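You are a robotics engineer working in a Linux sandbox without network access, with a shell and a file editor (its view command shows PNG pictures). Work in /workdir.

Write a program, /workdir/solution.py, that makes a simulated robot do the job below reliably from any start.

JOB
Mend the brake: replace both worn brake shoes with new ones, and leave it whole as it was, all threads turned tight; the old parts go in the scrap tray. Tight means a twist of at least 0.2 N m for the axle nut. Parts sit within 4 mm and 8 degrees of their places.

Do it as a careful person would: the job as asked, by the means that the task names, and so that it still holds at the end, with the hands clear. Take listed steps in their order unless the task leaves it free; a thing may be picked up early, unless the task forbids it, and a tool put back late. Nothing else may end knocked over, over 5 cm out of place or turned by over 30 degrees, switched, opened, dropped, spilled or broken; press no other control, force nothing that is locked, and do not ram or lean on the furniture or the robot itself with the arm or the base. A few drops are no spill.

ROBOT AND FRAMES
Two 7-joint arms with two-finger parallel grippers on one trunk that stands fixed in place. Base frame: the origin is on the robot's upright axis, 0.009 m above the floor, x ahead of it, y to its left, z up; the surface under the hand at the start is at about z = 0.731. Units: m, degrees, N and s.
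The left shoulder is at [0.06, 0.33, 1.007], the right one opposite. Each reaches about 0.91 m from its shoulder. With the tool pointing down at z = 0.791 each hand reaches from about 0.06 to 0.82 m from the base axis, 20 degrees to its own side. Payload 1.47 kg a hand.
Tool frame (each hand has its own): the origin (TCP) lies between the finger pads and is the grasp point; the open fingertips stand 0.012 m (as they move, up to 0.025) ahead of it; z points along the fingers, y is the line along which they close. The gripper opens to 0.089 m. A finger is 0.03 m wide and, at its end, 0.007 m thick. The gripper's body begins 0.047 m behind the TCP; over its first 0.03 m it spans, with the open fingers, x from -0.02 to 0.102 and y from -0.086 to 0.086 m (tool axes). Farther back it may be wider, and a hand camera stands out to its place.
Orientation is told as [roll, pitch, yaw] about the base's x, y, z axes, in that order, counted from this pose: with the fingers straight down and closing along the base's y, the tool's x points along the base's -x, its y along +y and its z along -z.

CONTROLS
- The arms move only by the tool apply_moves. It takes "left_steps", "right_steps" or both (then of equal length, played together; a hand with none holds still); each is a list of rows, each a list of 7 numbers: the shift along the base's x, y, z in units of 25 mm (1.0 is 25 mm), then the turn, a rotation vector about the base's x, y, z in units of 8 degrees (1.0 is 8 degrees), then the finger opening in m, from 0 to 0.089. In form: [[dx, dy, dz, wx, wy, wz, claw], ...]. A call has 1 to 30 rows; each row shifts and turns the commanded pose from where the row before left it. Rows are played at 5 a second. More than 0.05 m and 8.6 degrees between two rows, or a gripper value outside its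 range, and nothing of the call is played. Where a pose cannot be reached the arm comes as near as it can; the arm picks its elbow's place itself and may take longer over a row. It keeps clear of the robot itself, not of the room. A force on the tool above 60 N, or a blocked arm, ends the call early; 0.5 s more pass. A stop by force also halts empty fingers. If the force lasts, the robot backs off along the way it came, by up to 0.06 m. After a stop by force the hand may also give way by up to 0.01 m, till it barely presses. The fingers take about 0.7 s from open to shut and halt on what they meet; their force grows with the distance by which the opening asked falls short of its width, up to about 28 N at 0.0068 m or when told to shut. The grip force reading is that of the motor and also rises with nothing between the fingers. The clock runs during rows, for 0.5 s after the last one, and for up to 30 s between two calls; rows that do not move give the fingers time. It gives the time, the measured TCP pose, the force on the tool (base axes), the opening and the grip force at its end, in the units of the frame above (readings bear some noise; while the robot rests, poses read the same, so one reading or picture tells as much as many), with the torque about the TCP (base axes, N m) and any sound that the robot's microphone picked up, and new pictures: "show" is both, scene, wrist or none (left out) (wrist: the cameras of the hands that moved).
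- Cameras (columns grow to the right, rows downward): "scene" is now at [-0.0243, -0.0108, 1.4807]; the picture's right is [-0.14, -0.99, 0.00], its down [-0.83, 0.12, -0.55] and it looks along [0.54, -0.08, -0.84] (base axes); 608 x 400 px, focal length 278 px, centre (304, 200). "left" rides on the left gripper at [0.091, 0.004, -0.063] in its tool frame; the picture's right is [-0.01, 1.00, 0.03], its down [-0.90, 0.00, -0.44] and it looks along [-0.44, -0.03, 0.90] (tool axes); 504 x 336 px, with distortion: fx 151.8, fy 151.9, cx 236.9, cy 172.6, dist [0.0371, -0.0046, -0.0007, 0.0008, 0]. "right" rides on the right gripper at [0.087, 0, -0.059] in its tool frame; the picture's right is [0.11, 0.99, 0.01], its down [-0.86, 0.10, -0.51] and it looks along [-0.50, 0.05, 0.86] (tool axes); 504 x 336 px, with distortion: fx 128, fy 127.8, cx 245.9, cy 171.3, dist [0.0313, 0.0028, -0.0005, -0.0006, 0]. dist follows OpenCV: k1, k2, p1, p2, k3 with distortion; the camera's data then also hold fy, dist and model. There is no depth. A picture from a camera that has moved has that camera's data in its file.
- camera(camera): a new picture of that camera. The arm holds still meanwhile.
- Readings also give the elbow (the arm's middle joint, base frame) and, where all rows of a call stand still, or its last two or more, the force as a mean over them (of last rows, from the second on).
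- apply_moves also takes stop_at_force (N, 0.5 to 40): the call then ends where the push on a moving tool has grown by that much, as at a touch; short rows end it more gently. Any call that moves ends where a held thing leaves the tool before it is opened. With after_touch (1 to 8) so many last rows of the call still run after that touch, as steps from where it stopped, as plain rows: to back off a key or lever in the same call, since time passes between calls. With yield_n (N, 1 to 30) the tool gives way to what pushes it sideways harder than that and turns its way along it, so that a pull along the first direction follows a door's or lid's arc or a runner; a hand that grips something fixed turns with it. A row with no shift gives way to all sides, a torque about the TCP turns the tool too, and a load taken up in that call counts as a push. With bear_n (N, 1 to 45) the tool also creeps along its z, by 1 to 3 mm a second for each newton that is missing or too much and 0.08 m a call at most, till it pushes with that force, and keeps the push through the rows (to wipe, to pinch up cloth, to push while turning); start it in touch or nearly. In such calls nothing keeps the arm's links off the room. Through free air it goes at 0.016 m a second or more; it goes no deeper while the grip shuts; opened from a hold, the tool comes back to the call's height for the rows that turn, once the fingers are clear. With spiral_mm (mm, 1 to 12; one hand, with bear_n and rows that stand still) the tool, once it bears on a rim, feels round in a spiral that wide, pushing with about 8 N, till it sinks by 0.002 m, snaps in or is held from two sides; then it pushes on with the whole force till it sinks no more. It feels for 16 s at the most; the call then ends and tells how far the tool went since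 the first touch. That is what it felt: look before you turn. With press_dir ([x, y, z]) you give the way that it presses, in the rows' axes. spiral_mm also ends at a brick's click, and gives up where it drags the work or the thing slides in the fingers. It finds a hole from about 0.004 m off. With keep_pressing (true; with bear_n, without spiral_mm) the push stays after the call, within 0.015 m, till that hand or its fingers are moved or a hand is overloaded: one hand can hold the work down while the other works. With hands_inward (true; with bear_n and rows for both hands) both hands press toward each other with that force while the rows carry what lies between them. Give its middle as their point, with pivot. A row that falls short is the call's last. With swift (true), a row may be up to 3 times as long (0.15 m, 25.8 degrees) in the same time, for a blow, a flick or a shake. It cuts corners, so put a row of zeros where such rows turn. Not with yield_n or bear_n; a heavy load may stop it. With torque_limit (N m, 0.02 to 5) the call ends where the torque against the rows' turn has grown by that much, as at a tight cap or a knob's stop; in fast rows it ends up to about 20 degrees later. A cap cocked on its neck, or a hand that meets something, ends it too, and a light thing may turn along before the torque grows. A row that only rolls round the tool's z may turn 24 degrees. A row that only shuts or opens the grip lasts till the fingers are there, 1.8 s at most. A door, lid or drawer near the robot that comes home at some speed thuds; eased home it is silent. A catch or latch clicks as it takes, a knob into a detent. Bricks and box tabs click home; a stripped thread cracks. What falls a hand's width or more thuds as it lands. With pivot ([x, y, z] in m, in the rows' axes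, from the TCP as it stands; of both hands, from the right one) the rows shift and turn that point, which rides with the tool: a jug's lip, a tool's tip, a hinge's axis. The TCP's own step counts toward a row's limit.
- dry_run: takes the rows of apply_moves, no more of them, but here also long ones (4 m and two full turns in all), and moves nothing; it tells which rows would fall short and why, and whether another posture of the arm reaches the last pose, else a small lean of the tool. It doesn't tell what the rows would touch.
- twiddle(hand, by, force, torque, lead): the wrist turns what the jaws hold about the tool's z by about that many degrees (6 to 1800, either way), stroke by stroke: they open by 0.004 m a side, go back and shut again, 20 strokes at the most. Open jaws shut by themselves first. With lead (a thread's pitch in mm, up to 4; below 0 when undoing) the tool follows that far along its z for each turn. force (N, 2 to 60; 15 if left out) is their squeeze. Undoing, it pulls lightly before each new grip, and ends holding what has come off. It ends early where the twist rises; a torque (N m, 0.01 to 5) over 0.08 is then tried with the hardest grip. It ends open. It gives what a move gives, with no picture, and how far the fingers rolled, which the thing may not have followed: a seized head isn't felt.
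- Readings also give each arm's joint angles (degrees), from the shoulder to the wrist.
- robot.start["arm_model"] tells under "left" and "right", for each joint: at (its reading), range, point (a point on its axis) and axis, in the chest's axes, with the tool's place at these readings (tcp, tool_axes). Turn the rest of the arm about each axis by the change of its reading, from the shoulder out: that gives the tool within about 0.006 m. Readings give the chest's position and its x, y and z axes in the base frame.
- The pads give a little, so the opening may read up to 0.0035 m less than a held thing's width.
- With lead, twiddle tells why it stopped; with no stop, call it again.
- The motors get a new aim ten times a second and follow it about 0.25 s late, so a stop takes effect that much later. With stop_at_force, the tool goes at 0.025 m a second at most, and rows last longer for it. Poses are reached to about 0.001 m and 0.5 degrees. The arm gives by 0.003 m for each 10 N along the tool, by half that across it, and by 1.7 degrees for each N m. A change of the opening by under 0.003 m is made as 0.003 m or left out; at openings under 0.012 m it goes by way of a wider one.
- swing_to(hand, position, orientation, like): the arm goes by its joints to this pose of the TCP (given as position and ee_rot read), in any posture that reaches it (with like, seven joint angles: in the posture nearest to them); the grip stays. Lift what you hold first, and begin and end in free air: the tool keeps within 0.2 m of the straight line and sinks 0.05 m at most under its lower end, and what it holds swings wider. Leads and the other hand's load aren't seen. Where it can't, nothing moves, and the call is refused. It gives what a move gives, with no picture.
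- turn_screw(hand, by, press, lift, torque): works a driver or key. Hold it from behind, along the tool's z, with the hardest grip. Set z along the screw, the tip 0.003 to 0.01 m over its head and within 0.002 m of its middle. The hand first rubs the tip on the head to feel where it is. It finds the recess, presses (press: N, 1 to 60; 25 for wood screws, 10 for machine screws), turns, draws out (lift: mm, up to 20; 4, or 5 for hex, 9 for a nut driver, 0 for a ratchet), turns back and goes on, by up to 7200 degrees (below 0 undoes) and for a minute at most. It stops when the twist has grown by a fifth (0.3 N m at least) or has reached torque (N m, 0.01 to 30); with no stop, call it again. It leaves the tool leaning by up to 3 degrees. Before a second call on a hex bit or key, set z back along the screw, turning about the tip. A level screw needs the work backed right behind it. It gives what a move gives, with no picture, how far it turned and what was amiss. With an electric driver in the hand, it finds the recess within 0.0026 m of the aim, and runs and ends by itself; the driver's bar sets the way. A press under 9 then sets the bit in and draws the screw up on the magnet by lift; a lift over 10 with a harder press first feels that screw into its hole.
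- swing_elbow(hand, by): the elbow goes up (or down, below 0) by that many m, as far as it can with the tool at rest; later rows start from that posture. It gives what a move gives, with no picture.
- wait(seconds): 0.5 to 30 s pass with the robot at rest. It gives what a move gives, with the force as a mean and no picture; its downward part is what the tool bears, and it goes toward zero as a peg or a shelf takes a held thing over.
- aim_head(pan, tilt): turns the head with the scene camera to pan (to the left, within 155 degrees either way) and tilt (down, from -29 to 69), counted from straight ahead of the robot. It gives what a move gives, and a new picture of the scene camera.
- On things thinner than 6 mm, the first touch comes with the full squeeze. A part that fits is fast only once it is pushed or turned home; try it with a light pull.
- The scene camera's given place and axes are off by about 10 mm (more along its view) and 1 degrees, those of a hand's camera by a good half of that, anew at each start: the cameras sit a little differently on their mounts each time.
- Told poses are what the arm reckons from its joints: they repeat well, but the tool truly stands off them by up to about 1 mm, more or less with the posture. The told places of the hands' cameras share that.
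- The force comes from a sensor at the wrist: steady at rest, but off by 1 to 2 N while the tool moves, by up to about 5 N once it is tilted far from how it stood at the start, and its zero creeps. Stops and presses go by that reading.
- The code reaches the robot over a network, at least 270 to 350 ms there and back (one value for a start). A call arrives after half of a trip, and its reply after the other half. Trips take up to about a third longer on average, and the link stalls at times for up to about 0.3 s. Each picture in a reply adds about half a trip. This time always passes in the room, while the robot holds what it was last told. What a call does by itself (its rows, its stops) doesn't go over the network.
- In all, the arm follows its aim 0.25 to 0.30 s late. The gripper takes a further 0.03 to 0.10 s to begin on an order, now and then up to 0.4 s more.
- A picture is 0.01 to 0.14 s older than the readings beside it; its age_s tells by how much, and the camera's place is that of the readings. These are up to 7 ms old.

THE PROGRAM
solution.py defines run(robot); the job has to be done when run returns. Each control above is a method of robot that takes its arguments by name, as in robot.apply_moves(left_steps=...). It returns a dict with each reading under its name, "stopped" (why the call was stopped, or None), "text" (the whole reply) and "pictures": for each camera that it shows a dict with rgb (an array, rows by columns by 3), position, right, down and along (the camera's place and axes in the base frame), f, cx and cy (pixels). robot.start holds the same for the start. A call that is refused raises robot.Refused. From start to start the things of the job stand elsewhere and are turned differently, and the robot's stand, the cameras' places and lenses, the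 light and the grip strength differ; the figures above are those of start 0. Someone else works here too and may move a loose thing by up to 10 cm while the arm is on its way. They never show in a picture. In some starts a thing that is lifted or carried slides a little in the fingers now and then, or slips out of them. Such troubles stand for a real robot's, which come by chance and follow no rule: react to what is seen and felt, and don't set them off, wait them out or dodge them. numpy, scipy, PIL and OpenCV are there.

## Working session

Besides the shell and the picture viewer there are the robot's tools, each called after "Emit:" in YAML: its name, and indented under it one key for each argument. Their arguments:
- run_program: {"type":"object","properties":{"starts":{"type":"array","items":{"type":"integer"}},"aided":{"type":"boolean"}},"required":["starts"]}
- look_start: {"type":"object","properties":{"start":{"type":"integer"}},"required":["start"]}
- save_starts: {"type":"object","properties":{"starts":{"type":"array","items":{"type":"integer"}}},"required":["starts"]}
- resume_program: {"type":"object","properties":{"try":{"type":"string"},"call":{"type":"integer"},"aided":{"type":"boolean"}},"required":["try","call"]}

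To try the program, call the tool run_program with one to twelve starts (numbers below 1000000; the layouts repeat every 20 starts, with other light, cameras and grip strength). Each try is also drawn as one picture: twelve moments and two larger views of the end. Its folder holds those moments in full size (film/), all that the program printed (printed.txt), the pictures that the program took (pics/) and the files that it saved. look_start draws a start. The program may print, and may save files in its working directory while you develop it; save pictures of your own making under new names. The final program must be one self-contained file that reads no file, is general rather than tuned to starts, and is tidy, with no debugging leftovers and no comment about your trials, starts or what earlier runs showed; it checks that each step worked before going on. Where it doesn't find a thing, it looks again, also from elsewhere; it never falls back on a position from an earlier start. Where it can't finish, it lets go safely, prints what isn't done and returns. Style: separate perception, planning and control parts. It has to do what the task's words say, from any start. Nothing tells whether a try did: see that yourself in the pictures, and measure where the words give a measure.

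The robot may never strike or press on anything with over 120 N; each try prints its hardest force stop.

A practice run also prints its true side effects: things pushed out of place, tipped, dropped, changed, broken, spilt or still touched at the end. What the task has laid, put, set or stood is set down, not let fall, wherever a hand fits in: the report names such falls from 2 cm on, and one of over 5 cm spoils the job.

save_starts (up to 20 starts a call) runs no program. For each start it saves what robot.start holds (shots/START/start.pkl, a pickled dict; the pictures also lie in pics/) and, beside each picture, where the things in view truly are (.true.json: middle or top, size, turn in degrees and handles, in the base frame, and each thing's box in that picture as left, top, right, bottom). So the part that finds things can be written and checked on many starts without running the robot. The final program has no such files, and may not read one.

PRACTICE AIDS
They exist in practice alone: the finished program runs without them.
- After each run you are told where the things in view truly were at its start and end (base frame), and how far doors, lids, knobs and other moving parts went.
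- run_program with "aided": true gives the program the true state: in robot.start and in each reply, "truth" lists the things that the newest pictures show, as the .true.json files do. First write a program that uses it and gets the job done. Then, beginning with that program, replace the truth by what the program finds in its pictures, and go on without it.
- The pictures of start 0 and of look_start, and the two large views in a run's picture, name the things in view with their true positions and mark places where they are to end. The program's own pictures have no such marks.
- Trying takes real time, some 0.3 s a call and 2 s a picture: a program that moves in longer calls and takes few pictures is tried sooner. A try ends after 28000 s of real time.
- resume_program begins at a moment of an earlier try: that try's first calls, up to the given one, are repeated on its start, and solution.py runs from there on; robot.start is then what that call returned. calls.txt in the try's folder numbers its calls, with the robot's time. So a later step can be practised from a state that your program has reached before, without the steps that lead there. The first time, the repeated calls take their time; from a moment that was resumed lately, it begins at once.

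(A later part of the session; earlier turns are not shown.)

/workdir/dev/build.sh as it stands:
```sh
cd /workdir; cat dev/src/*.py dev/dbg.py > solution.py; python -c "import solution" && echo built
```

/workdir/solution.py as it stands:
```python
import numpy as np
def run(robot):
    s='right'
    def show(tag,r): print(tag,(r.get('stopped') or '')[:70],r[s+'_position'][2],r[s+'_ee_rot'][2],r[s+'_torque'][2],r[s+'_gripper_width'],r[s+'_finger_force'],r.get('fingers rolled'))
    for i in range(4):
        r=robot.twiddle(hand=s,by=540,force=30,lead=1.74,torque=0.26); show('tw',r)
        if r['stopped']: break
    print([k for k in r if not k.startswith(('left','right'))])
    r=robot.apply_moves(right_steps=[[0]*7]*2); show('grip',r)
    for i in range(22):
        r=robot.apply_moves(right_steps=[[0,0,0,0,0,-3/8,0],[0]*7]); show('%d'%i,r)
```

```bash
cd /workdir && bash dev/build.sh && wc -l dev/src/*.py solution.py && cat dev/src/00_head.py dev/src/10_shapes.py
```

```text
built
    85 dev/src/00_head.py
   228 dev/src/10_shapes.py
   417 dev/src/20_vision.py
   404 dev/src/30_scene.py
   356 dev/src/40_planning.py
   133 dev/src/50_control.py
   361 dev/src/60_job.py
  2063 solution.py
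  4047 total
"""Replace both shoes of a drum brake.

The brake is opened (nut, washer, drum, spring), the worn shoes are laid in the scrap tray, the new
ones are fitted, and the brake is closed again in the reverse order and its nut is turned tight.

Parts of this file: frames, shapes, perception, planning, control, and the job itself.
Lengths are in metres and angles in degrees; only the drawings of the shapes are in millimetres.
"""
import itertools
from contextlib import suppress
from dataclasses import dataclass, field, replace
from functools import cached_property

import cv2
import numpy as np
from numpy.linalg import inv, norm
from scipy.ndimage import maximum_filter
from scipy.spatial import cKDTree
from scipy.spatial.transform import Rotation

MM = 0.001
UP = np.array([0.0, 0.0, 1.0])


class Trouble(Exception):
    """A step of the job cannot be done."""


class Setback(Exception):
    """A part has slipped, was missed or is not where it was; the step can be tried again."""


# ======================================================================================
# Frames (4 x 4 matrices)
# ======================================================================================

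def shift(x=0.0, y=0.0, z=0.0):
    frame = np.eye(4)
    frame[:3, 3] = x, y, z
    return frame


def turn(x=0.0, y=0.0, z=0.0):
    frame = np.eye(4)
    frame[:3, :3] = cv2.Rodrigues(np.radians(np.array([x, y, z], float)))[0]
    return frame


def nudge(step):
    """A small motion: three shifts in millimetres and a rotation vector in degrees."""
    return shift(*np.asarray(step[:3]) * MM) @ turn(*step[3:6])


def transform(frame, points):
    if frame.ndim > 2:
        return points @ np.swapaxes(frame[:, :3, :3], 1, 2) + frame[:, None, :3, 3]
    return np.asarray(points) @ frame[:3, :3].T + frame[:3, 3]


def bearing(vector):
    return np.degrees(np.arctan2(vector[..., 1], vector[..., 0]))


def about(point, motion):
    return shift(*point) @ motion @ shift(*-np.asarray(point))


def at_height(pose, z):
    pose = pose.copy()
    pose[..., 2, 3] = z
    return pose


def rotation_between(start, end):
    """The rotation vector, in base axes, that takes one frame's axes to the other's."""
    return Rotation.from_matrix(end[:3, :3] @ start[:3, :3].T).as_rotvec(degrees=True)


def distance(one, other):
    return float(norm(one[:3, 3] - other[:3, 3]))


DOWN = turn(x=180)  # the tool pointing down, its camera on the +x side


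# ======================================================================================
# Shapes: every part is drawn as a set of upright prisms
# ======================================================================================

def arc(radius, start=0, end=360, centre=(0, 0)):
    angles = np.radians(np.linspace(start, end, int(abs(end - start) / 6) + 1))
    points = np.c_[np.cos(angles), np.sin(angles)] * radius + centre
    return points[:-1] if abs(end - start) == 360 else points


def disc(radius, x=0, y=0):
    return arc(radius, centre=(x, y))


def band(inner, outer, start, end):
    return np.r_[arc(outer, start, end), arc(inner, end, start)]


def box(x0, x1, y0, y1):
    return np.array([(x0, y0), (x1, y0), (x1, y1), (x0, y1)], float)


def bar(start, end, width):
    start, end = np.array(start, float), np.array(end, float)
    side = np.array([start[1] - end[1], end[0] - start[0]]) * width / 2 / norm(end - start)
    return np.array([start - side, end - side, end + side, start + side])


def thinned(points, spacing):
    return points[np.unique(np.rint(points / spacing), axis=0, return_index=True)[1]]


@dataclass
class Prism:
    outline: np.ndarray
    foot: float
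    top: float
    hole: np.ndarray = None
    marked: bool = False  # it shows by its colour even where it lies flush with its neighbours
    drawn: bool = True    # False: it only hides what is behind it

    @property
    def loops(self):
        return [self.outline] if self.hole is None else [self.outline, self.hole[::-1]]

    def raised(self, by):
        return replace(self, foot=self.foot + by, top=self.top + by)

    def mirrored(self):
        hole = None if self.hole is None else self.hole[::-1] * (-1, 1)
        return replace(self, outline=self.outline[::-1] * (-1, 1), hole=hole)


class Shape:
    """A solid that can tell which points it fills and which edges it shows to an eye."""

    CELL = 0.25
    SKIN = 0.45

    def __init__(self, prisms, spacing=1.5):
        self.prisms, self.spacing = prisms, spacing
        corners = np.vstack([p.outline for p in prisms])
        self.low = np.r_[corners.min(0), min(p.foot for p in prisms)] - 1
        self.high = np.r_[corners.max(0), max(p.top for p in prisms)] + 1
        self.cells = ((self.high - self.low) / self.CELL).astype(int) + 1
        self.cover = np.zeros(self.cells[:2], np.uint32)
        self.span = np.zeros(self.cells[2], np.uint32)
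        heights = self.low[2] + np.arange(self.cells[2]) * self.CELL
        for bit, prism in enumerate(prisms):
            mask = np.zeros(self.cells[:2], np.uint8)
            loops = [np.rint((loop - self.low[:2])[:, ::-1] / self.CELL).astype(np.int32) for loop in prism.loops]
            self.cover[cv2.fillPoly(mask, loops, 1) > 0] |= np.uint32(1 << bit)
            self.span[(heights >= prism.foot) & (heights <= prism.top)] |= np.uint32(1 << bit)
        self.walls = [(prism, loop) for prism in prisms if prism.drawn for loop in prism.loops]
        self.rims = np.concatenate([self._rim(prism, loop, up) for prism, loop in self.walls for up in (-1, 1)])
        self.middle = (self.low + self.high) / 2 * MM
        self.radius = float(norm(corners * MM - self.middle[:2], axis=1).max())

    def mirrored(self):
        return Shape([prism.mirrored() for prism in self.prisms], self.spacing)

    def fills(self, points):
        """Which of these points (mm) lie inside."""
        cell = np.clip(((points - self.low) / self.CELL + 0.5).astype(np.int32), 0, self.cells - 1)
        return (self.cover[cell[..., 0], cell[..., 1]] & self.span[cell[..., 2]]) > 0

    @cached_property
    def faces(self):
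        """Close-set points (mm) on the feet and the tops of its prisms."""
        return np.concatenate([
            np.insert(self.low[:2] + np.argwhere(self.cover[::6, ::6] >> bit & 1) * 6 * self.CELL, 2, z, 1)
            for bit, prism in enumerate(self.prisms) for z in (prism.foot, prism.top)])

    @cached_property
    def points(self):
        """A few points (mm) on its rims and its foot."""
        return np.r_[thinned(self.rims[:, 0], (8, 8, 4)), thinned(self.faces[self.faces[:, 2] == 0], 16)]

    def _rim(self, prism, loop, up):
        """Rows of (point, tangent, way out) along the upper or lower edge of a wall."""
        sides = np.roll(loop, -1, 0) - loop
        lengths = norm(sides, axis=1)
        starts = np.r_[0, np.cumsum(lengths)]
        count = max(8, round(starts[-1] / self.spacing))
        run = (np.arange(count) + 0.5) * starts[-1] / count
        side = np.searchsorted(starts, run) - 1
        along = np.c_[(sides / lengths[:, None])[side], np.zeros(count)]
        points = np.c_[loop[side], np.full(count, prism.top if up > 0 else prism.foot)]
        points += along * (run - starts[side])[:, None]
        out = np.cross(along, UP)
        beside, beyond, across = (self.fills(points + self.SKIN * (a * out + b * up * UP))
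                                  for a, b in ((1, -1), (-1, 1), (1, 1)))
        way_out = np.where(~across[:, None], out + up * UP, np.where(beside[:, None], -1, 1) * (out - up * UP))
        ridge = ~across & ((~beside & ~beyond) | prism.marked)
        crease = across & (beside != beyond)
        return np.stack([points, along, way_out], 1)[ridge | crease]

    def edges(self, eye):
        """All rims, with the upright corners and outlines that an eye at this place (mm) would see."""
        rows = [self.rims]
        for prism, loop in self.walls:
            along = np.roll(loop, -1, 0) - loop
            out = along[:, ::-1] * (1, -1) / norm(along, axis=1, keepdims=True)
            before = np.roll(out, 1, 0)
            facing = (out * (eye[:2] - loop)).sum(1) > 0
            heights = np.arange(prism.foot + 1, prism.top - 0.9, self.spacing)
            for i in np.flatnonzero((facing != np.roll(facing, 1)) | ((out * before).sum(1) < 0.8)):
                way_out = (*(out[i] + before[i]) / 2, 0)
                rows.append(np.reshape([((*loop[i], z), UP, way_out) for z in heights], (-1, 3, 3)))
        return np.concatenate(rows)


# The brake's frame: origin on the bench under the axle, y toward the pivot pins. Each loose part has
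# its origin on the axle too, at the level of its own foot.
PIN = (12.9, 45.6)
PEG = (27.8, -36.8)
SHOE_LEVEL, SPRING_LEVEL, DRUM_LEVEL, WASHER_LEVEL, NUT_LEVEL, AXLE_TOP = 34.0, 41.5, 34.9, 97.4, 102.4, 117.5

STAND = Shape([
    Prism(box(-61, 61, -61, 61), 0, 8),
    Prism(disc(30), 8, 28, drawn=False),
    Prism(disc(75.2), 30, SHOE_LEVEL),
    Prism(box(-6.4, 6.4, -103, -45), 22.5, 26),
    Prism(box(-4, 4, -55, -37), SHOE_LEVEL, 54),
    Prism(disc(4, *PIN), SHOE_LEVEL, 56),
    Prism(disc(4, *PIN), SHOE_LEVEL, 56).mirrored(),
    Prism(disc(4.7, 0, 28), SHOE_LEVEL, 48),
    Prism(disc(12), SHOE_LEVEL, 59),
    Prism(disc(8), 59, 96),
    Prism(disc(5.0), 96, AXLE_TOP)], spacing=2)

DRUM = Shape([
    Prism(disc(69.4), 0, 28.3),
    *(Prism(disc(72.3), z, z + 0.6) for z in (2, 11, 20)),
    Prism(disc(21.7), 28.3, 61, hole=disc(9)),
    Prism(disc(20.3), 61, 62.5, hole=disc(9)),
    *(Prism(disc(7.7, 35.2 * x, 35.2 * y), 27, 29, marked=True) for x in (-1, 1) for y in (-1, 1))], spacing=2.5)

WASHER = Shape([Prism(disc(15.4), 0, 5, hole=disc(6.7))], spacing=1)

NUT = Shape([Prism(arc(10.7, 30, 390)[::10], 0, 11, hole=disc(5.5))], spacing=1)

CLOSED_BRAKE = Shape([
    *STAND.prisms[:4], STAND.prisms[-1],
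    *(prism.raised(DRUM_LEVEL) for prism in DRUM.prisms),
    *(prism.raised(WASHER_LEVEL) for prism in WASHER.prisms),
    Prism(disc(10.5), NUT_LEVEL, AXLE_TOP - 1.5, drawn=False)], spacing=2.5)

SPRING_LEG = [Prism(bar((15.7, -22), PEG, 3), 7.5, 16), Prism(disc(1.8, *PEG), 0, 16)]
SPRING = Shape([Prism(band(26.3, 29.4, -55, 235), 7.5, 16), *SPRING_LEG, *(p.mirrored() for p in SPRING_LEG)])


def shoe_shape(lining):
    return Shape([
        Prism(band(54.6, 58.3, -73, 62), 0, 24),
        Prism(band(58.3, 58.3 + lining, -64, 54), 0, 24, marked=True),
        Prism(band(37, 55, -72, 66), 9.5, 15, hole=disc(2.7, *PEG)),
        Prism(disc(10.7, *PIN), 6, 18.3, hole=disc(4.6, *PIN)),
        Prism(box(4.7, 17.9, -55, -37), 6, 18.3)])


NEW_SHOES, WORN_SHOES = ((shape, shape.mirrored()) for shape in (shoe_shape(3.2), shoe_shape(0.6)))

TRAY_FLOOR = 4.0
TRAY = Shape([
    Prism(box(-110, 110, -91, 91), 0, 28, hole=box(-107, 107, -88, 88)),
    Prism(box(-109, 109, -90, 90), 0, TRAY_FLOOR, drawn=False)], spacing=4)

# A finger: origin in the middle of its tip's inner edge, y toward its back, z out of the tip.
FINGER = Shape([
    Prism(box(-15, 15, 0, 7.2), -39.3, -2.1),
    Prism(box(-15, 15, 7, 13), -30, -11, drawn=False),
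    Prism(box(-18, 18, 3, 30), -45, -30, drawn=False),
    Prism(box(-18, 18, 0, 50), -75, -45, drawn=False)], spacing=1)

PALM = Shape([Prism(box(-21, 21, -55, 55), -60, -47)])


def finger_reach(opening):
    """How far the fingertips stand ahead of the TCP."""
    return float(np.interp(opening, (0, 0.008, 0.018, 0.03, 0.04, 0.05, 0.07, 0.089),
                           (0.025, 0.0257, 0.0258, 0.0256, 0.0247, 0.0234, 0.0192, 0.0125)))


@dataclass(eq=False)
class Body:
    """A shape at a place."""
    shape: Shape
    pose: np.ndarray
    scale: float = 1.0  # one factor, or one for each axis

    @property
    def placing(self):
        """Takes the shape's drawing (mm) to the base frame."""
        return self.pose @ np.diag([*np.ones(3) * self.scale * MM, 1])

    @property
    def middle(self):
        return transform(self.pose, self.shape.middle * self.scale)

    @property
    def points(self):
        return transform(self.placing, self.shape.points)

    def fills(self, points):
        return self.shape.fills(transform(inv(self.placing), points))
```

```bash
cd /workdir && cat dev/src/20_vision.py
```

```text
# ======================================================================================
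# Perception: pictures, and shapes matched to their edges
# ======================================================================================

class Camera:
    """One of the robot's cameras, with the correction of its told place once that is known."""

    def __init__(self, name, bracket=None, focal=None):
        self.name, self.focal = name, focal
        self.bracket = bracket  # its told place in the tool's frame; None for the head
        self.correction = np.eye(4)


def told_frame(picture):
    frame = shift(*picture["position"])
    frame[:3, :3] = Rotation.from_matrix(np.c_[picture["right"], picture["down"], picture["along"]]).as_matrix()
    return frame


def sample(image, pixels, border=cv2.BORDER_REPLICATE):
    """The image's values at an array of (column, row) pairs."""
    grid = np.asarray(pixels, np.float32)
    return cv2.remap(image, grid, None, cv2.INTER_LINEAR, borderMode=border)


def blurred(image, sigma):
    return cv2.GaussianBlur(np.ascontiguousarray(image, np.float32), (0, 0), sigma)


def without_specks(mask, size):
    return cv2.morphologyEx(mask.astype(np.uint8), cv2.MORPH_OPEN, np.ones((size, size))) > 0


def edge_tensor(image):
    """The squared colour gradient, and its direction as a complex number of twice the angle."""
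    gradient = (cv2.Scharr(image, cv2.CV_32F, 1, 0) + 1j * cv2.Scharr(image, cv2.CV_32F, 0, 1)) / 32
    return (abs(gradient) ** 2).sum(2), (gradient ** 2).sum(2)


class View:
    """A picture with the place and the lens of its camera."""

    ANGLE_WEIGHT = 1.6  # pixels that count as much as half a radian between two edges

    def __init__(self, picture, camera, opening=None):
        self.camera, self.opening = camera, opening
        self.image = picture["rgb"].astype(np.float32)
        self.told = told_frame(picture)
        self.focal = np.array([picture["f"], picture.get("fy", picture["f"])])
        self.centre = np.array([picture["cx"], picture["cy"]])
        self.lens = picture.get("dist", np.zeros(5))
        r2 = np.linspace(0, 6, 121)
        self.field = r2[np.argmax(np.sqrt(r2) * self._bulge(r2))]  # the lens's formula holds up to this radius, squared

    @property
    def pose(self):
        return self.told @ self.camera.correction

    @cached_property
    def tool(self):
        return self.told @ inv(self.camera.bracket)

    @cached_property
    def fingers(self):
        if self.opening is None:
            return []
        tip = shift(0, self.opening / 2, finger_reach(self.opening))
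        return [Body(FINGER, self.tool @ turn(z=side) @ tip) for side in (0, 180)]

    def _bulge(self, r2):
        k1, k2, _, _, k3 = self.lens
        return 1 + r2 * (k1 + r2 * (k2 + r2 * k3))

    def project(self, points):
        local = transform(inv(self.pose), points)
        depth = np.maximum(local[..., 2], 1e-6)
        x, y = local[..., 0] / depth, local[..., 1] / depth
        p1, p2 = self.lens[2:4]
        r2 = np.minimum(x * x + y * y, self.field)
        bulge = np.where(r2 < self.field, self._bulge(r2) + 2 * (p1 * y + p2 * x), max(1, self._bulge(self.field)))
        return np.stack([x * bulge + p2 * r2, y * bulge + p1 * r2], -1) * self.focal + self.centre

    def shows(self, pixels, margin=3):
        return ((pixels > margin) & (pixels < np.array(self.image.shape[1::-1]) - 1 - margin)).all(-1)

    def mask(self, bodies):
        """1 where these bodies cover the picture."""
        mask = np.zeros(self.image.shape[:2], np.float32)
        for body in bodies:
            for prism in body.shape.prisms:
                foot, top = (np.rint(self.project(transform(body.placing, np.insert(prism.outline, 2, z, 1))))
                             .clip(-5000, 5000).astype(np.int32) for z in (prism.foot, prism.top))
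                walls = np.stack([foot, top, np.roll(top, 1, 0), np.roll(foot, 1, 0)], 1)
                for face in (foot, top, *walls):
                    cv2.fillPoly(mask, [face], 1)
        return mask

    @cached_property
    def finger_mask(self):
        return cv2.dilate(self.mask(self.fingers and [*self.fingers, Body(PALM, self.tool)]), np.ones((3, 3)))

    @cached_property
    def tints(self):
        """The picture's colours with their brightness taken out."""
        levels = np.log(blurred(self.image, 1) + 8)
        return levels - levels.mean(2, keepdims=True)

    def sees(self, pixels):
        """Which of an array of pixels lie in the picture and clear of the hand."""
        return sample(1 - self.finger_mask, pixels, cv2.BORDER_CONSTANT) > 0.99

    @cached_property
    def edgels(self):
        """The picture's edge points: places, strengths from 0 to 1, and a tree to look them up."""
        smooth = blurred(self.image, 0.6)
        power, direction = edge_tensor(smooth)
        slope = np.sqrt((power + abs(direction)) / 2).astype(np.float32)
        angle = np.angle(direction) / 2
        normal = np.stack([np.cos(angle), np.sin(angle)], -1)
        grid = np.stack(np.meshgrid(np.arange(slope.shape[1]), np.arange(slope.shape[0])), -1)
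        behind, ahead = sample(slope, grid - normal), sample(slope, grid + normal)
        contrast = slope / (smooth.mean(2) + 60)
        peak = (slope > behind) & (slope >= ahead) & (contrast > 0.02)
        offset = (behind - ahead)[peak] / (behind + ahead - 2 * slope)[peak] / 2
        places = grid[peak] + normal[peak] * offset[:, None]
        strength = 1 - np.exp(-contrast[peak] / 0.06)
        return places, strength, cKDTree(np.c_[self._key(places, normal[peak]), 2.5 * (1 - strength)])

    def _key(self, pixels, normals):
        x, y = normals.T
        return np.c_[pixels, self.ANGLE_WEIGHT * (x * x - y * y), self.ANGLE_WEIGHT * 2 * x * y]

    def nearest_edges(self, pixels, normals, tolerance):
        """For each expected edge point the likeliest one in the picture, and the belief in it."""
        places, strength, tree = self.edgels
        keys = self._key(pixels, normals)
        index = tree.query(np.c_[keys, np.zeros(len(keys))])[1]
        miss = tree.data[index, :4] - keys
        across = (miss[:, :2] * normals).sum(1)
        otherwise = (miss ** 2).sum(1) - across ** 2
        belief = strength[index] / (1 + (across / tolerance) ** 2 + otherwise / (2 + tolerance ** 2)) ** 2
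        return places[index], belief


RAY_STEPS = np.r_[np.arange(0, 8, 0.6), np.arange(8, 60, 2.0), np.arange(60, 260, 4.0)] * MM


def hidden(points, eye, bodies):
    """Which points one of these bodies hides from the eye."""
    rays = (eye - points) / norm(eye - points, axis=1, keepdims=True)
    result = np.zeros(len(points), bool)
    for body in bodies:
        size = norm((body.shape.high - body.shape.low) * body.scale) / 2 * MM
        near = ~result & (norm(np.cross(body.middle - points, rays), axis=1) < size)
        into = inv(body.placing)
        starts, ways = transform(into, points[near]), rays[near] @ into[:3, :3].T
        result[near] = body.shape.fills(starts[:, None] + ways[:, None] * RAY_STEPS[:, None]).any(1)
    return result


class Outline:
    """The edges of a body that one view should show."""

    def __init__(self, view, body, others=()):
        self.view, self.body = view, body
        eye = view.pose[:3, 3]
        edges = body.shape.edges(transform(inv(body.placing), eye))
        edges = edges[view.shows(view.project(transform(body.placing, edges[:, 0])))]
        outside = transform(body.placing, edges[:, 0] + Shape.SKIN * edges[:, 2])
        covered = hidden(outside, eye, dict.fromkeys([body, *others]))
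        if body.shape is not FINGER and len(edges):
            covered |= sample(view.finger_mask, view.project(outside)[None])[0] > 0
        self.points, self.tangents, self.ways_out = edges[~covered].transpose(1, 0, 2)

    def pixels(self):
        return self.view.project(transform(self.body.placing, self.points))

    def match(self, tolerance):
        pixels = self.pixels()
        along = self.view.project(transform(self.body.placing, self.points + 0.1 * self.tangents)) - pixels
        length = norm(along, axis=1) + 1e-9
        self.normals = along[:, ::-1] * (1, -1) / length[:, None]
        self.extent = np.minimum(length * 10 * self.body.shape.spacing, 2)
        self.targets, self.belief = self.view.nearest_edges(pixels, self.normals, tolerance)

    def errors(self):
        return ((self.pixels() - self.targets) * self.normals).sum(1) * np.sqrt(self.belief * self.extent)


def outlines(body, views, others=()):
    return [Outline(view, body, others) for view in views]


def agreement(expected):
    """The share of these outlines that the pictures bear out."""
    for outline in expected:
        outline.match(1.2)
    return sum(o.belief @ o.extent for o in expected) / (sum(o.extent.sum() for o in expected) + 5)


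def clarity(expected):
    """Like agreement, but a body that is mostly hidden, or borne out only along one direction, counts for little."""
    share = agreement(expected)
    support = [o.belief * o.extent for o in expected]
    one_way = sum(abs(weights @ (o.normals @ (1, 1j)) ** 2) for weights, o in zip(support, expected))
    shown = np.mean([len(o.points) / len(o.body.shape.rims) for o in expected])
    return share * np.sqrt(1 - one_way / (sum(map(np.sum, support)) + 1e-6)) * np.interp(shown, (0.1, 0.35), (0.5, 1))


def adjust(outlines_of, arrange, spread, tolerances=(4, 2, 1)):
    """Find the numbers for which arrange(numbers) lays the outlines on the pictures' edges.

    spread tells how far from zero each number is expected to be.
    """
    spread = np.asarray(spread, float)
    numbers = np.zeros(len(spread))
    arrange(numbers)
    for tolerance in tolerances:
        expected = outlines_of()
        for _ in range(8):
            for outline in expected:
                outline.match(tolerance)
            errors = np.concatenate([o.errors() for o in expected])
            slopes = []
            for probe in np.eye(len(spread)) * 0.01:
                arrange((numbers + probe) * spread)
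                slopes.append((np.concatenate([o.errors() for o in expected]) - errors) / 0.01)
            slopes = np.array(slopes)
            doubt = (1 + tolerance / 2) ** 2
            step = np.linalg.solve(slopes @ slopes.T + doubt * np.eye(len(spread)), -slopes @ errors - doubt * numbers)
            numbers += step
            arrange(numbers * spread)
            if abs(step @ slopes).max(initial=0) < 0.03 * tolerance:
                break
    return numbers * spread


def search(body, attitudes, views, reach, cell, count=3):
    """The likeliest poses of a body among these attitudes, each shifted by up to reach in x and y.

    The pictures are flattened onto the levels of the body's edges, where a shift of the body is a
    plain shift of its outline. All attitudes stand at about the same place.
    """
    trials = [replace(body, pose=pose) for pose in attitudes]
    centre = np.mean([trial.middle[:2] for trial in trials], 0)
    steps = int(reach / cell)
    half = steps + int((body.shape.radius * np.max(body.scale) + 0.015
                        + max(norm(trial.middle[:2] - centre) for trial in trials)) / cell)
    ground = centre + np.stack(np.meshgrid(*[np.arange(-half, half + 1)] * 2), -1) * cell
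    size = 2 * steps + 1
    layers = {}

    def layer(view, level):
        if (view, level) not in layers:
            pixels = view.project(np.insert(ground, 2, level * cell, 2))
            seen, flat = view.sees(pixels), blurred(sample(view.image, pixels), 0.6)
            power, direction = edge_tensor(flat)
            lines = seen * direction / (power + (0.05 * (flat.mean(2) + 60)) ** 2)
            layers[view, level] = [blurred(part, 0.7) for part in (lines.real, lines.imag, seen)]
        return layers[view, level]

    best, which = np.full((size, size), -1, np.float32), np.zeros((size, size), int)
    for number, trial in enumerate(trials):
        score, weight = np.zeros((2, size, size), np.float32)
        for view in views:
            rims = body.shape.rims[::max(1, round(1.5 * cell / MM / body.shape.spacing))]
            outside = transform(trial.placing, rims[:, 0] + Shape.SKIN * rims[:, 2])
            overhead = np.r_[centre, view.pose[2, 3]]
            rims = rims[~hidden(outside, view.pose[:3, 3] if reach < 0.06 else overhead, [trial])]
            points, tangents = transform(trial.placing, rims[:, 0]), rims[:, 1] @ trial.pose[:3, :3].T
            corners = np.rint(np.c_[points[:, :2] - centre, points[:, 2]] / cell).astype(int)
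            for (i, j, level), (x, y, _) in zip((corners + (half - steps, half - steps, 0)).tolist(), tangents.tolist()):
                cosine, sine, seen = (part[j:j + size, i:i + size] for part in layer(view, level))
                score += (y * y - x * x) * cosine - 2 * x * y * sine
                weight += seen + 0.2
        score /= weight + 1
        which[score > best] = number
        best = np.maximum(best, score)
    poses = []
    for _ in range(count):
        j, i = np.unravel_index(best.argmax(), best.shape)
        poses.append(shift((i - steps) * cell, (j - steps) * cell) @ attitudes[which[j, i]])
        cv2.circle(best, (int(i), int(j)), 5, -1, -1)
    return poses


def directions(spacing, first=0, last=180):
    """Tilts from the upright, between two bounds, and their bearings: evenly spread, so many degrees apart."""
    return [(lean, heading) for lean in np.arange(first, last + 1, spacing)
            for heading in np.linspace(0, 360, int(360 / spacing * np.sin(np.radians(lean))) + 1, endpoint=False)]


def squared(vectors):
    """The products of each vector's components with one another."""
    return (vectors[..., :, None] * vectors[..., None, :]).reshape(-1, 9)


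class EdgeField:
    """Tells for each cell of a block of space how well several views bear out an edge of an unknown thing there."""

    WAYS = np.array([(turn(z=heading) @ turn(y=lean))[:3, 2] for lean, heading in directions(18, last=90)], np.float32)

    def __init__(self, views, known, low, high, cell):
        self.low, self.cell = low, cell
        grid = np.stack(np.meshgrid(*map(np.arange, low, high, [cell] * 3), indexing="ij"), -1)
        self.size, points = np.array(grid.shape[:3]), grid.reshape(len(grid), -1, 3)
        tensor, count = 0, 1.0
        for view in views:
            pixels = view.project(points)
            axes = np.stack([view.project(points + MM * axis) - pixels for axis in np.eye(3)], -2) @ (1, 1j)
            axes = (axes / norm(axes, axis=-1, keepdims=True)).astype(np.complex64)
            lines = sample(self._strange_lines(view, known), pixels, cv2.BORDER_CONSTANT).view(np.complex64)
            tensor -= (lines.conj().reshape(-1, 1) * squared(axes)).real
            count += view.sees(pixels)
        self.tensor = tensor / np.float32(count).reshape(-1, 1)

    @staticmethod
    def _strange_lines(view, known):
        """A picture's edges as pairs (cosine, sine) of twice their angle, less those of the known bodies."""
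        smooth = blurred(view.image, 0.6)
        power, direction = edge_tensor(smooth)
        strange = 1 - view.finger_mask
        for body in known:
            for pixel in np.rint(Outline(view, body, known).pixels()).astype(int).tolist():
                cv2.circle(strange, pixel, 1, 0, -1)
        lines = strange * direction / (power + (0.05 * (smooth.mean(2) + 60)) ** 2)
        lines = np.dstack([lines.real, lines.imag])
        return blurred(lines, 0.8) - 0.7 * blurred(lines, 5)

    @cached_property
    def marks(self):
        """The cells along the clearest edges, and the edges' directions there."""
        cells = np.argpartition(norm(self.tensor, axis=1), -40000)[-40000:]
        support = self.tensor[cells] @ squared(self.WAYS).T
        strength = np.zeros(self.size)
        strength.flat[cells] = support.max(1)
        crest = strength * (strength > 0.8 * maximum_filter(strength, 3))
        clearest = np.argsort(crest.flat[cells])[-2000:]
        return cells[clearest], self.WAYS[support[clearest].argmax(1)]

    def _place(self, body, edges):
        """The best shift of a body that stands about the origin: its score, and the shifted pose."""
        marks, ways = self.marks
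        steps = np.rint(transform(body.placing, edges[:, 0]) / self.cell).astype(int)
        offsets, tangents = steps @ (self.size[1] * self.size[2], self.size[2], 1), edges[:, 1] @ body.pose[:3, :3].T
        edge, mark = np.nonzero(abs(np.float32(tangents[::2]) @ ways.T) > 0.92)
        cells, votes = np.unique((marks[mark] - offsets[::2][edge]) % len(self.tensor), return_counts=True)
        votes *= cells % self.size[2] + steps[:, 2].min() >= 0
        cells = np.r_[0, cells[np.argsort(votes)[-25:]]]
        support = self.tensor[(cells[:, None] + offsets) % len(self.tensor)]
        scores = support.reshape(len(cells), -1) @ squared(tangents).ravel() / len(edges)
        middle = self.low + self.cell * np.array(np.unravel_index(cells[scores.argmax()], self.size))
        return scores.max(), shift(*middle) @ body.pose

    def search(self, body, tilts, yaws):
        """A pose of a body for each of these tilts with each of these turns about the upright, the likeliest first."""
        found = []
        for tilt in tilts:
            trial = Body(body.shape, tilt @ shift(*-body.shape.middle * body.scale), body.scale)
            edges = body.shape.edges(transform(inv(trial.placing), UP))
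            edges = edges[~hidden(transform(trial.placing, edges[:, 0] + Shape.SKIN * edges[:, 2]), UP, [trial])]
            edges = edges[::len(edges) // 90 + 1]
            found += [self._place(replace(trial, pose=turn(z=yaw) @ trial.pose), edges) for yaw in yaws]
        return [pose for _, pose in sorted(found, key=lambda entry: -entry[0])]


def spun(body, pose, yaws):
    """A pose turned by each of these angles about the upright through the body's middle."""
    middle = replace(body, pose=pose).middle
    return [about(middle, turn(z=yaw)) @ pose for yaw in yaws]


def refine(body, views, others, spread, tolerances=(4, 2, 1)):
    """Move a body onto its edges in the views, about its middle. Returns the agreement.

    spread: the expected shifts (mm) along its axes and turns about them.
    """
    middle = shift(*body.shape.middle * body.scale)
    start = body.pose @ middle

    def arrange(numbers):
        body.pose = start @ nudge(numbers) @ inv(middle)

    adjust(lambda: outlines(body, views, others), arrange, spread, tolerances)
    return agreement(outlines(body, views, others))


def best_fit(body, poses, views, others, spread, tolerances=(2, 1)):
    """The best that comes of refining a body from each of these poses: its agreement and its pose."""
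    trials = [replace(body, pose=pose) for pose in poses]
    others = [other for other in others if other is not body]
    scores = [refine(trial, views, others, spread, tolerances) for trial in trials]
    return max(scores), trials[np.argmax(scores)].pose


def finger_outlines(views):
    return [Outline(view, finger, view.fingers) for view in views for finger in view.fingers]


def align_with_fingers(camera, views):
    """Correct a hand camera's place so that the dark fingers lie where its pictures show them."""
    camera.correction = np.eye(4)
    offsets = np.array(list(itertools.product(range(-12, 13), range(-12, 13), range(-18, 19, 3)))) * MM
    score = np.zeros(len(offsets))
    for outline in finger_outlines(views):
        view, light = outline.view, np.log(outline.view.image.mean(2) + 15)
        outside, inside = (transform(outline.body.placing, (outline.points + side * outline.ways_out)[::4])
                           - (offsets @ view.told[:3, :3].T)[:, None] for side in (1, -1))
        score += np.clip(sample(light, view.project(outside)) - sample(light, view.project(inside)), -1, 1).sum(1)
    coarse = shift(*offsets[score.argmax()])

    def arrange(numbers):
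        camera.correction = coarse @ nudge(numbers)

    adjust(lambda: finger_outlines(views), arrange, [2, 2, 4, 0.5, 0.5, 0.7], (2, 1))
```

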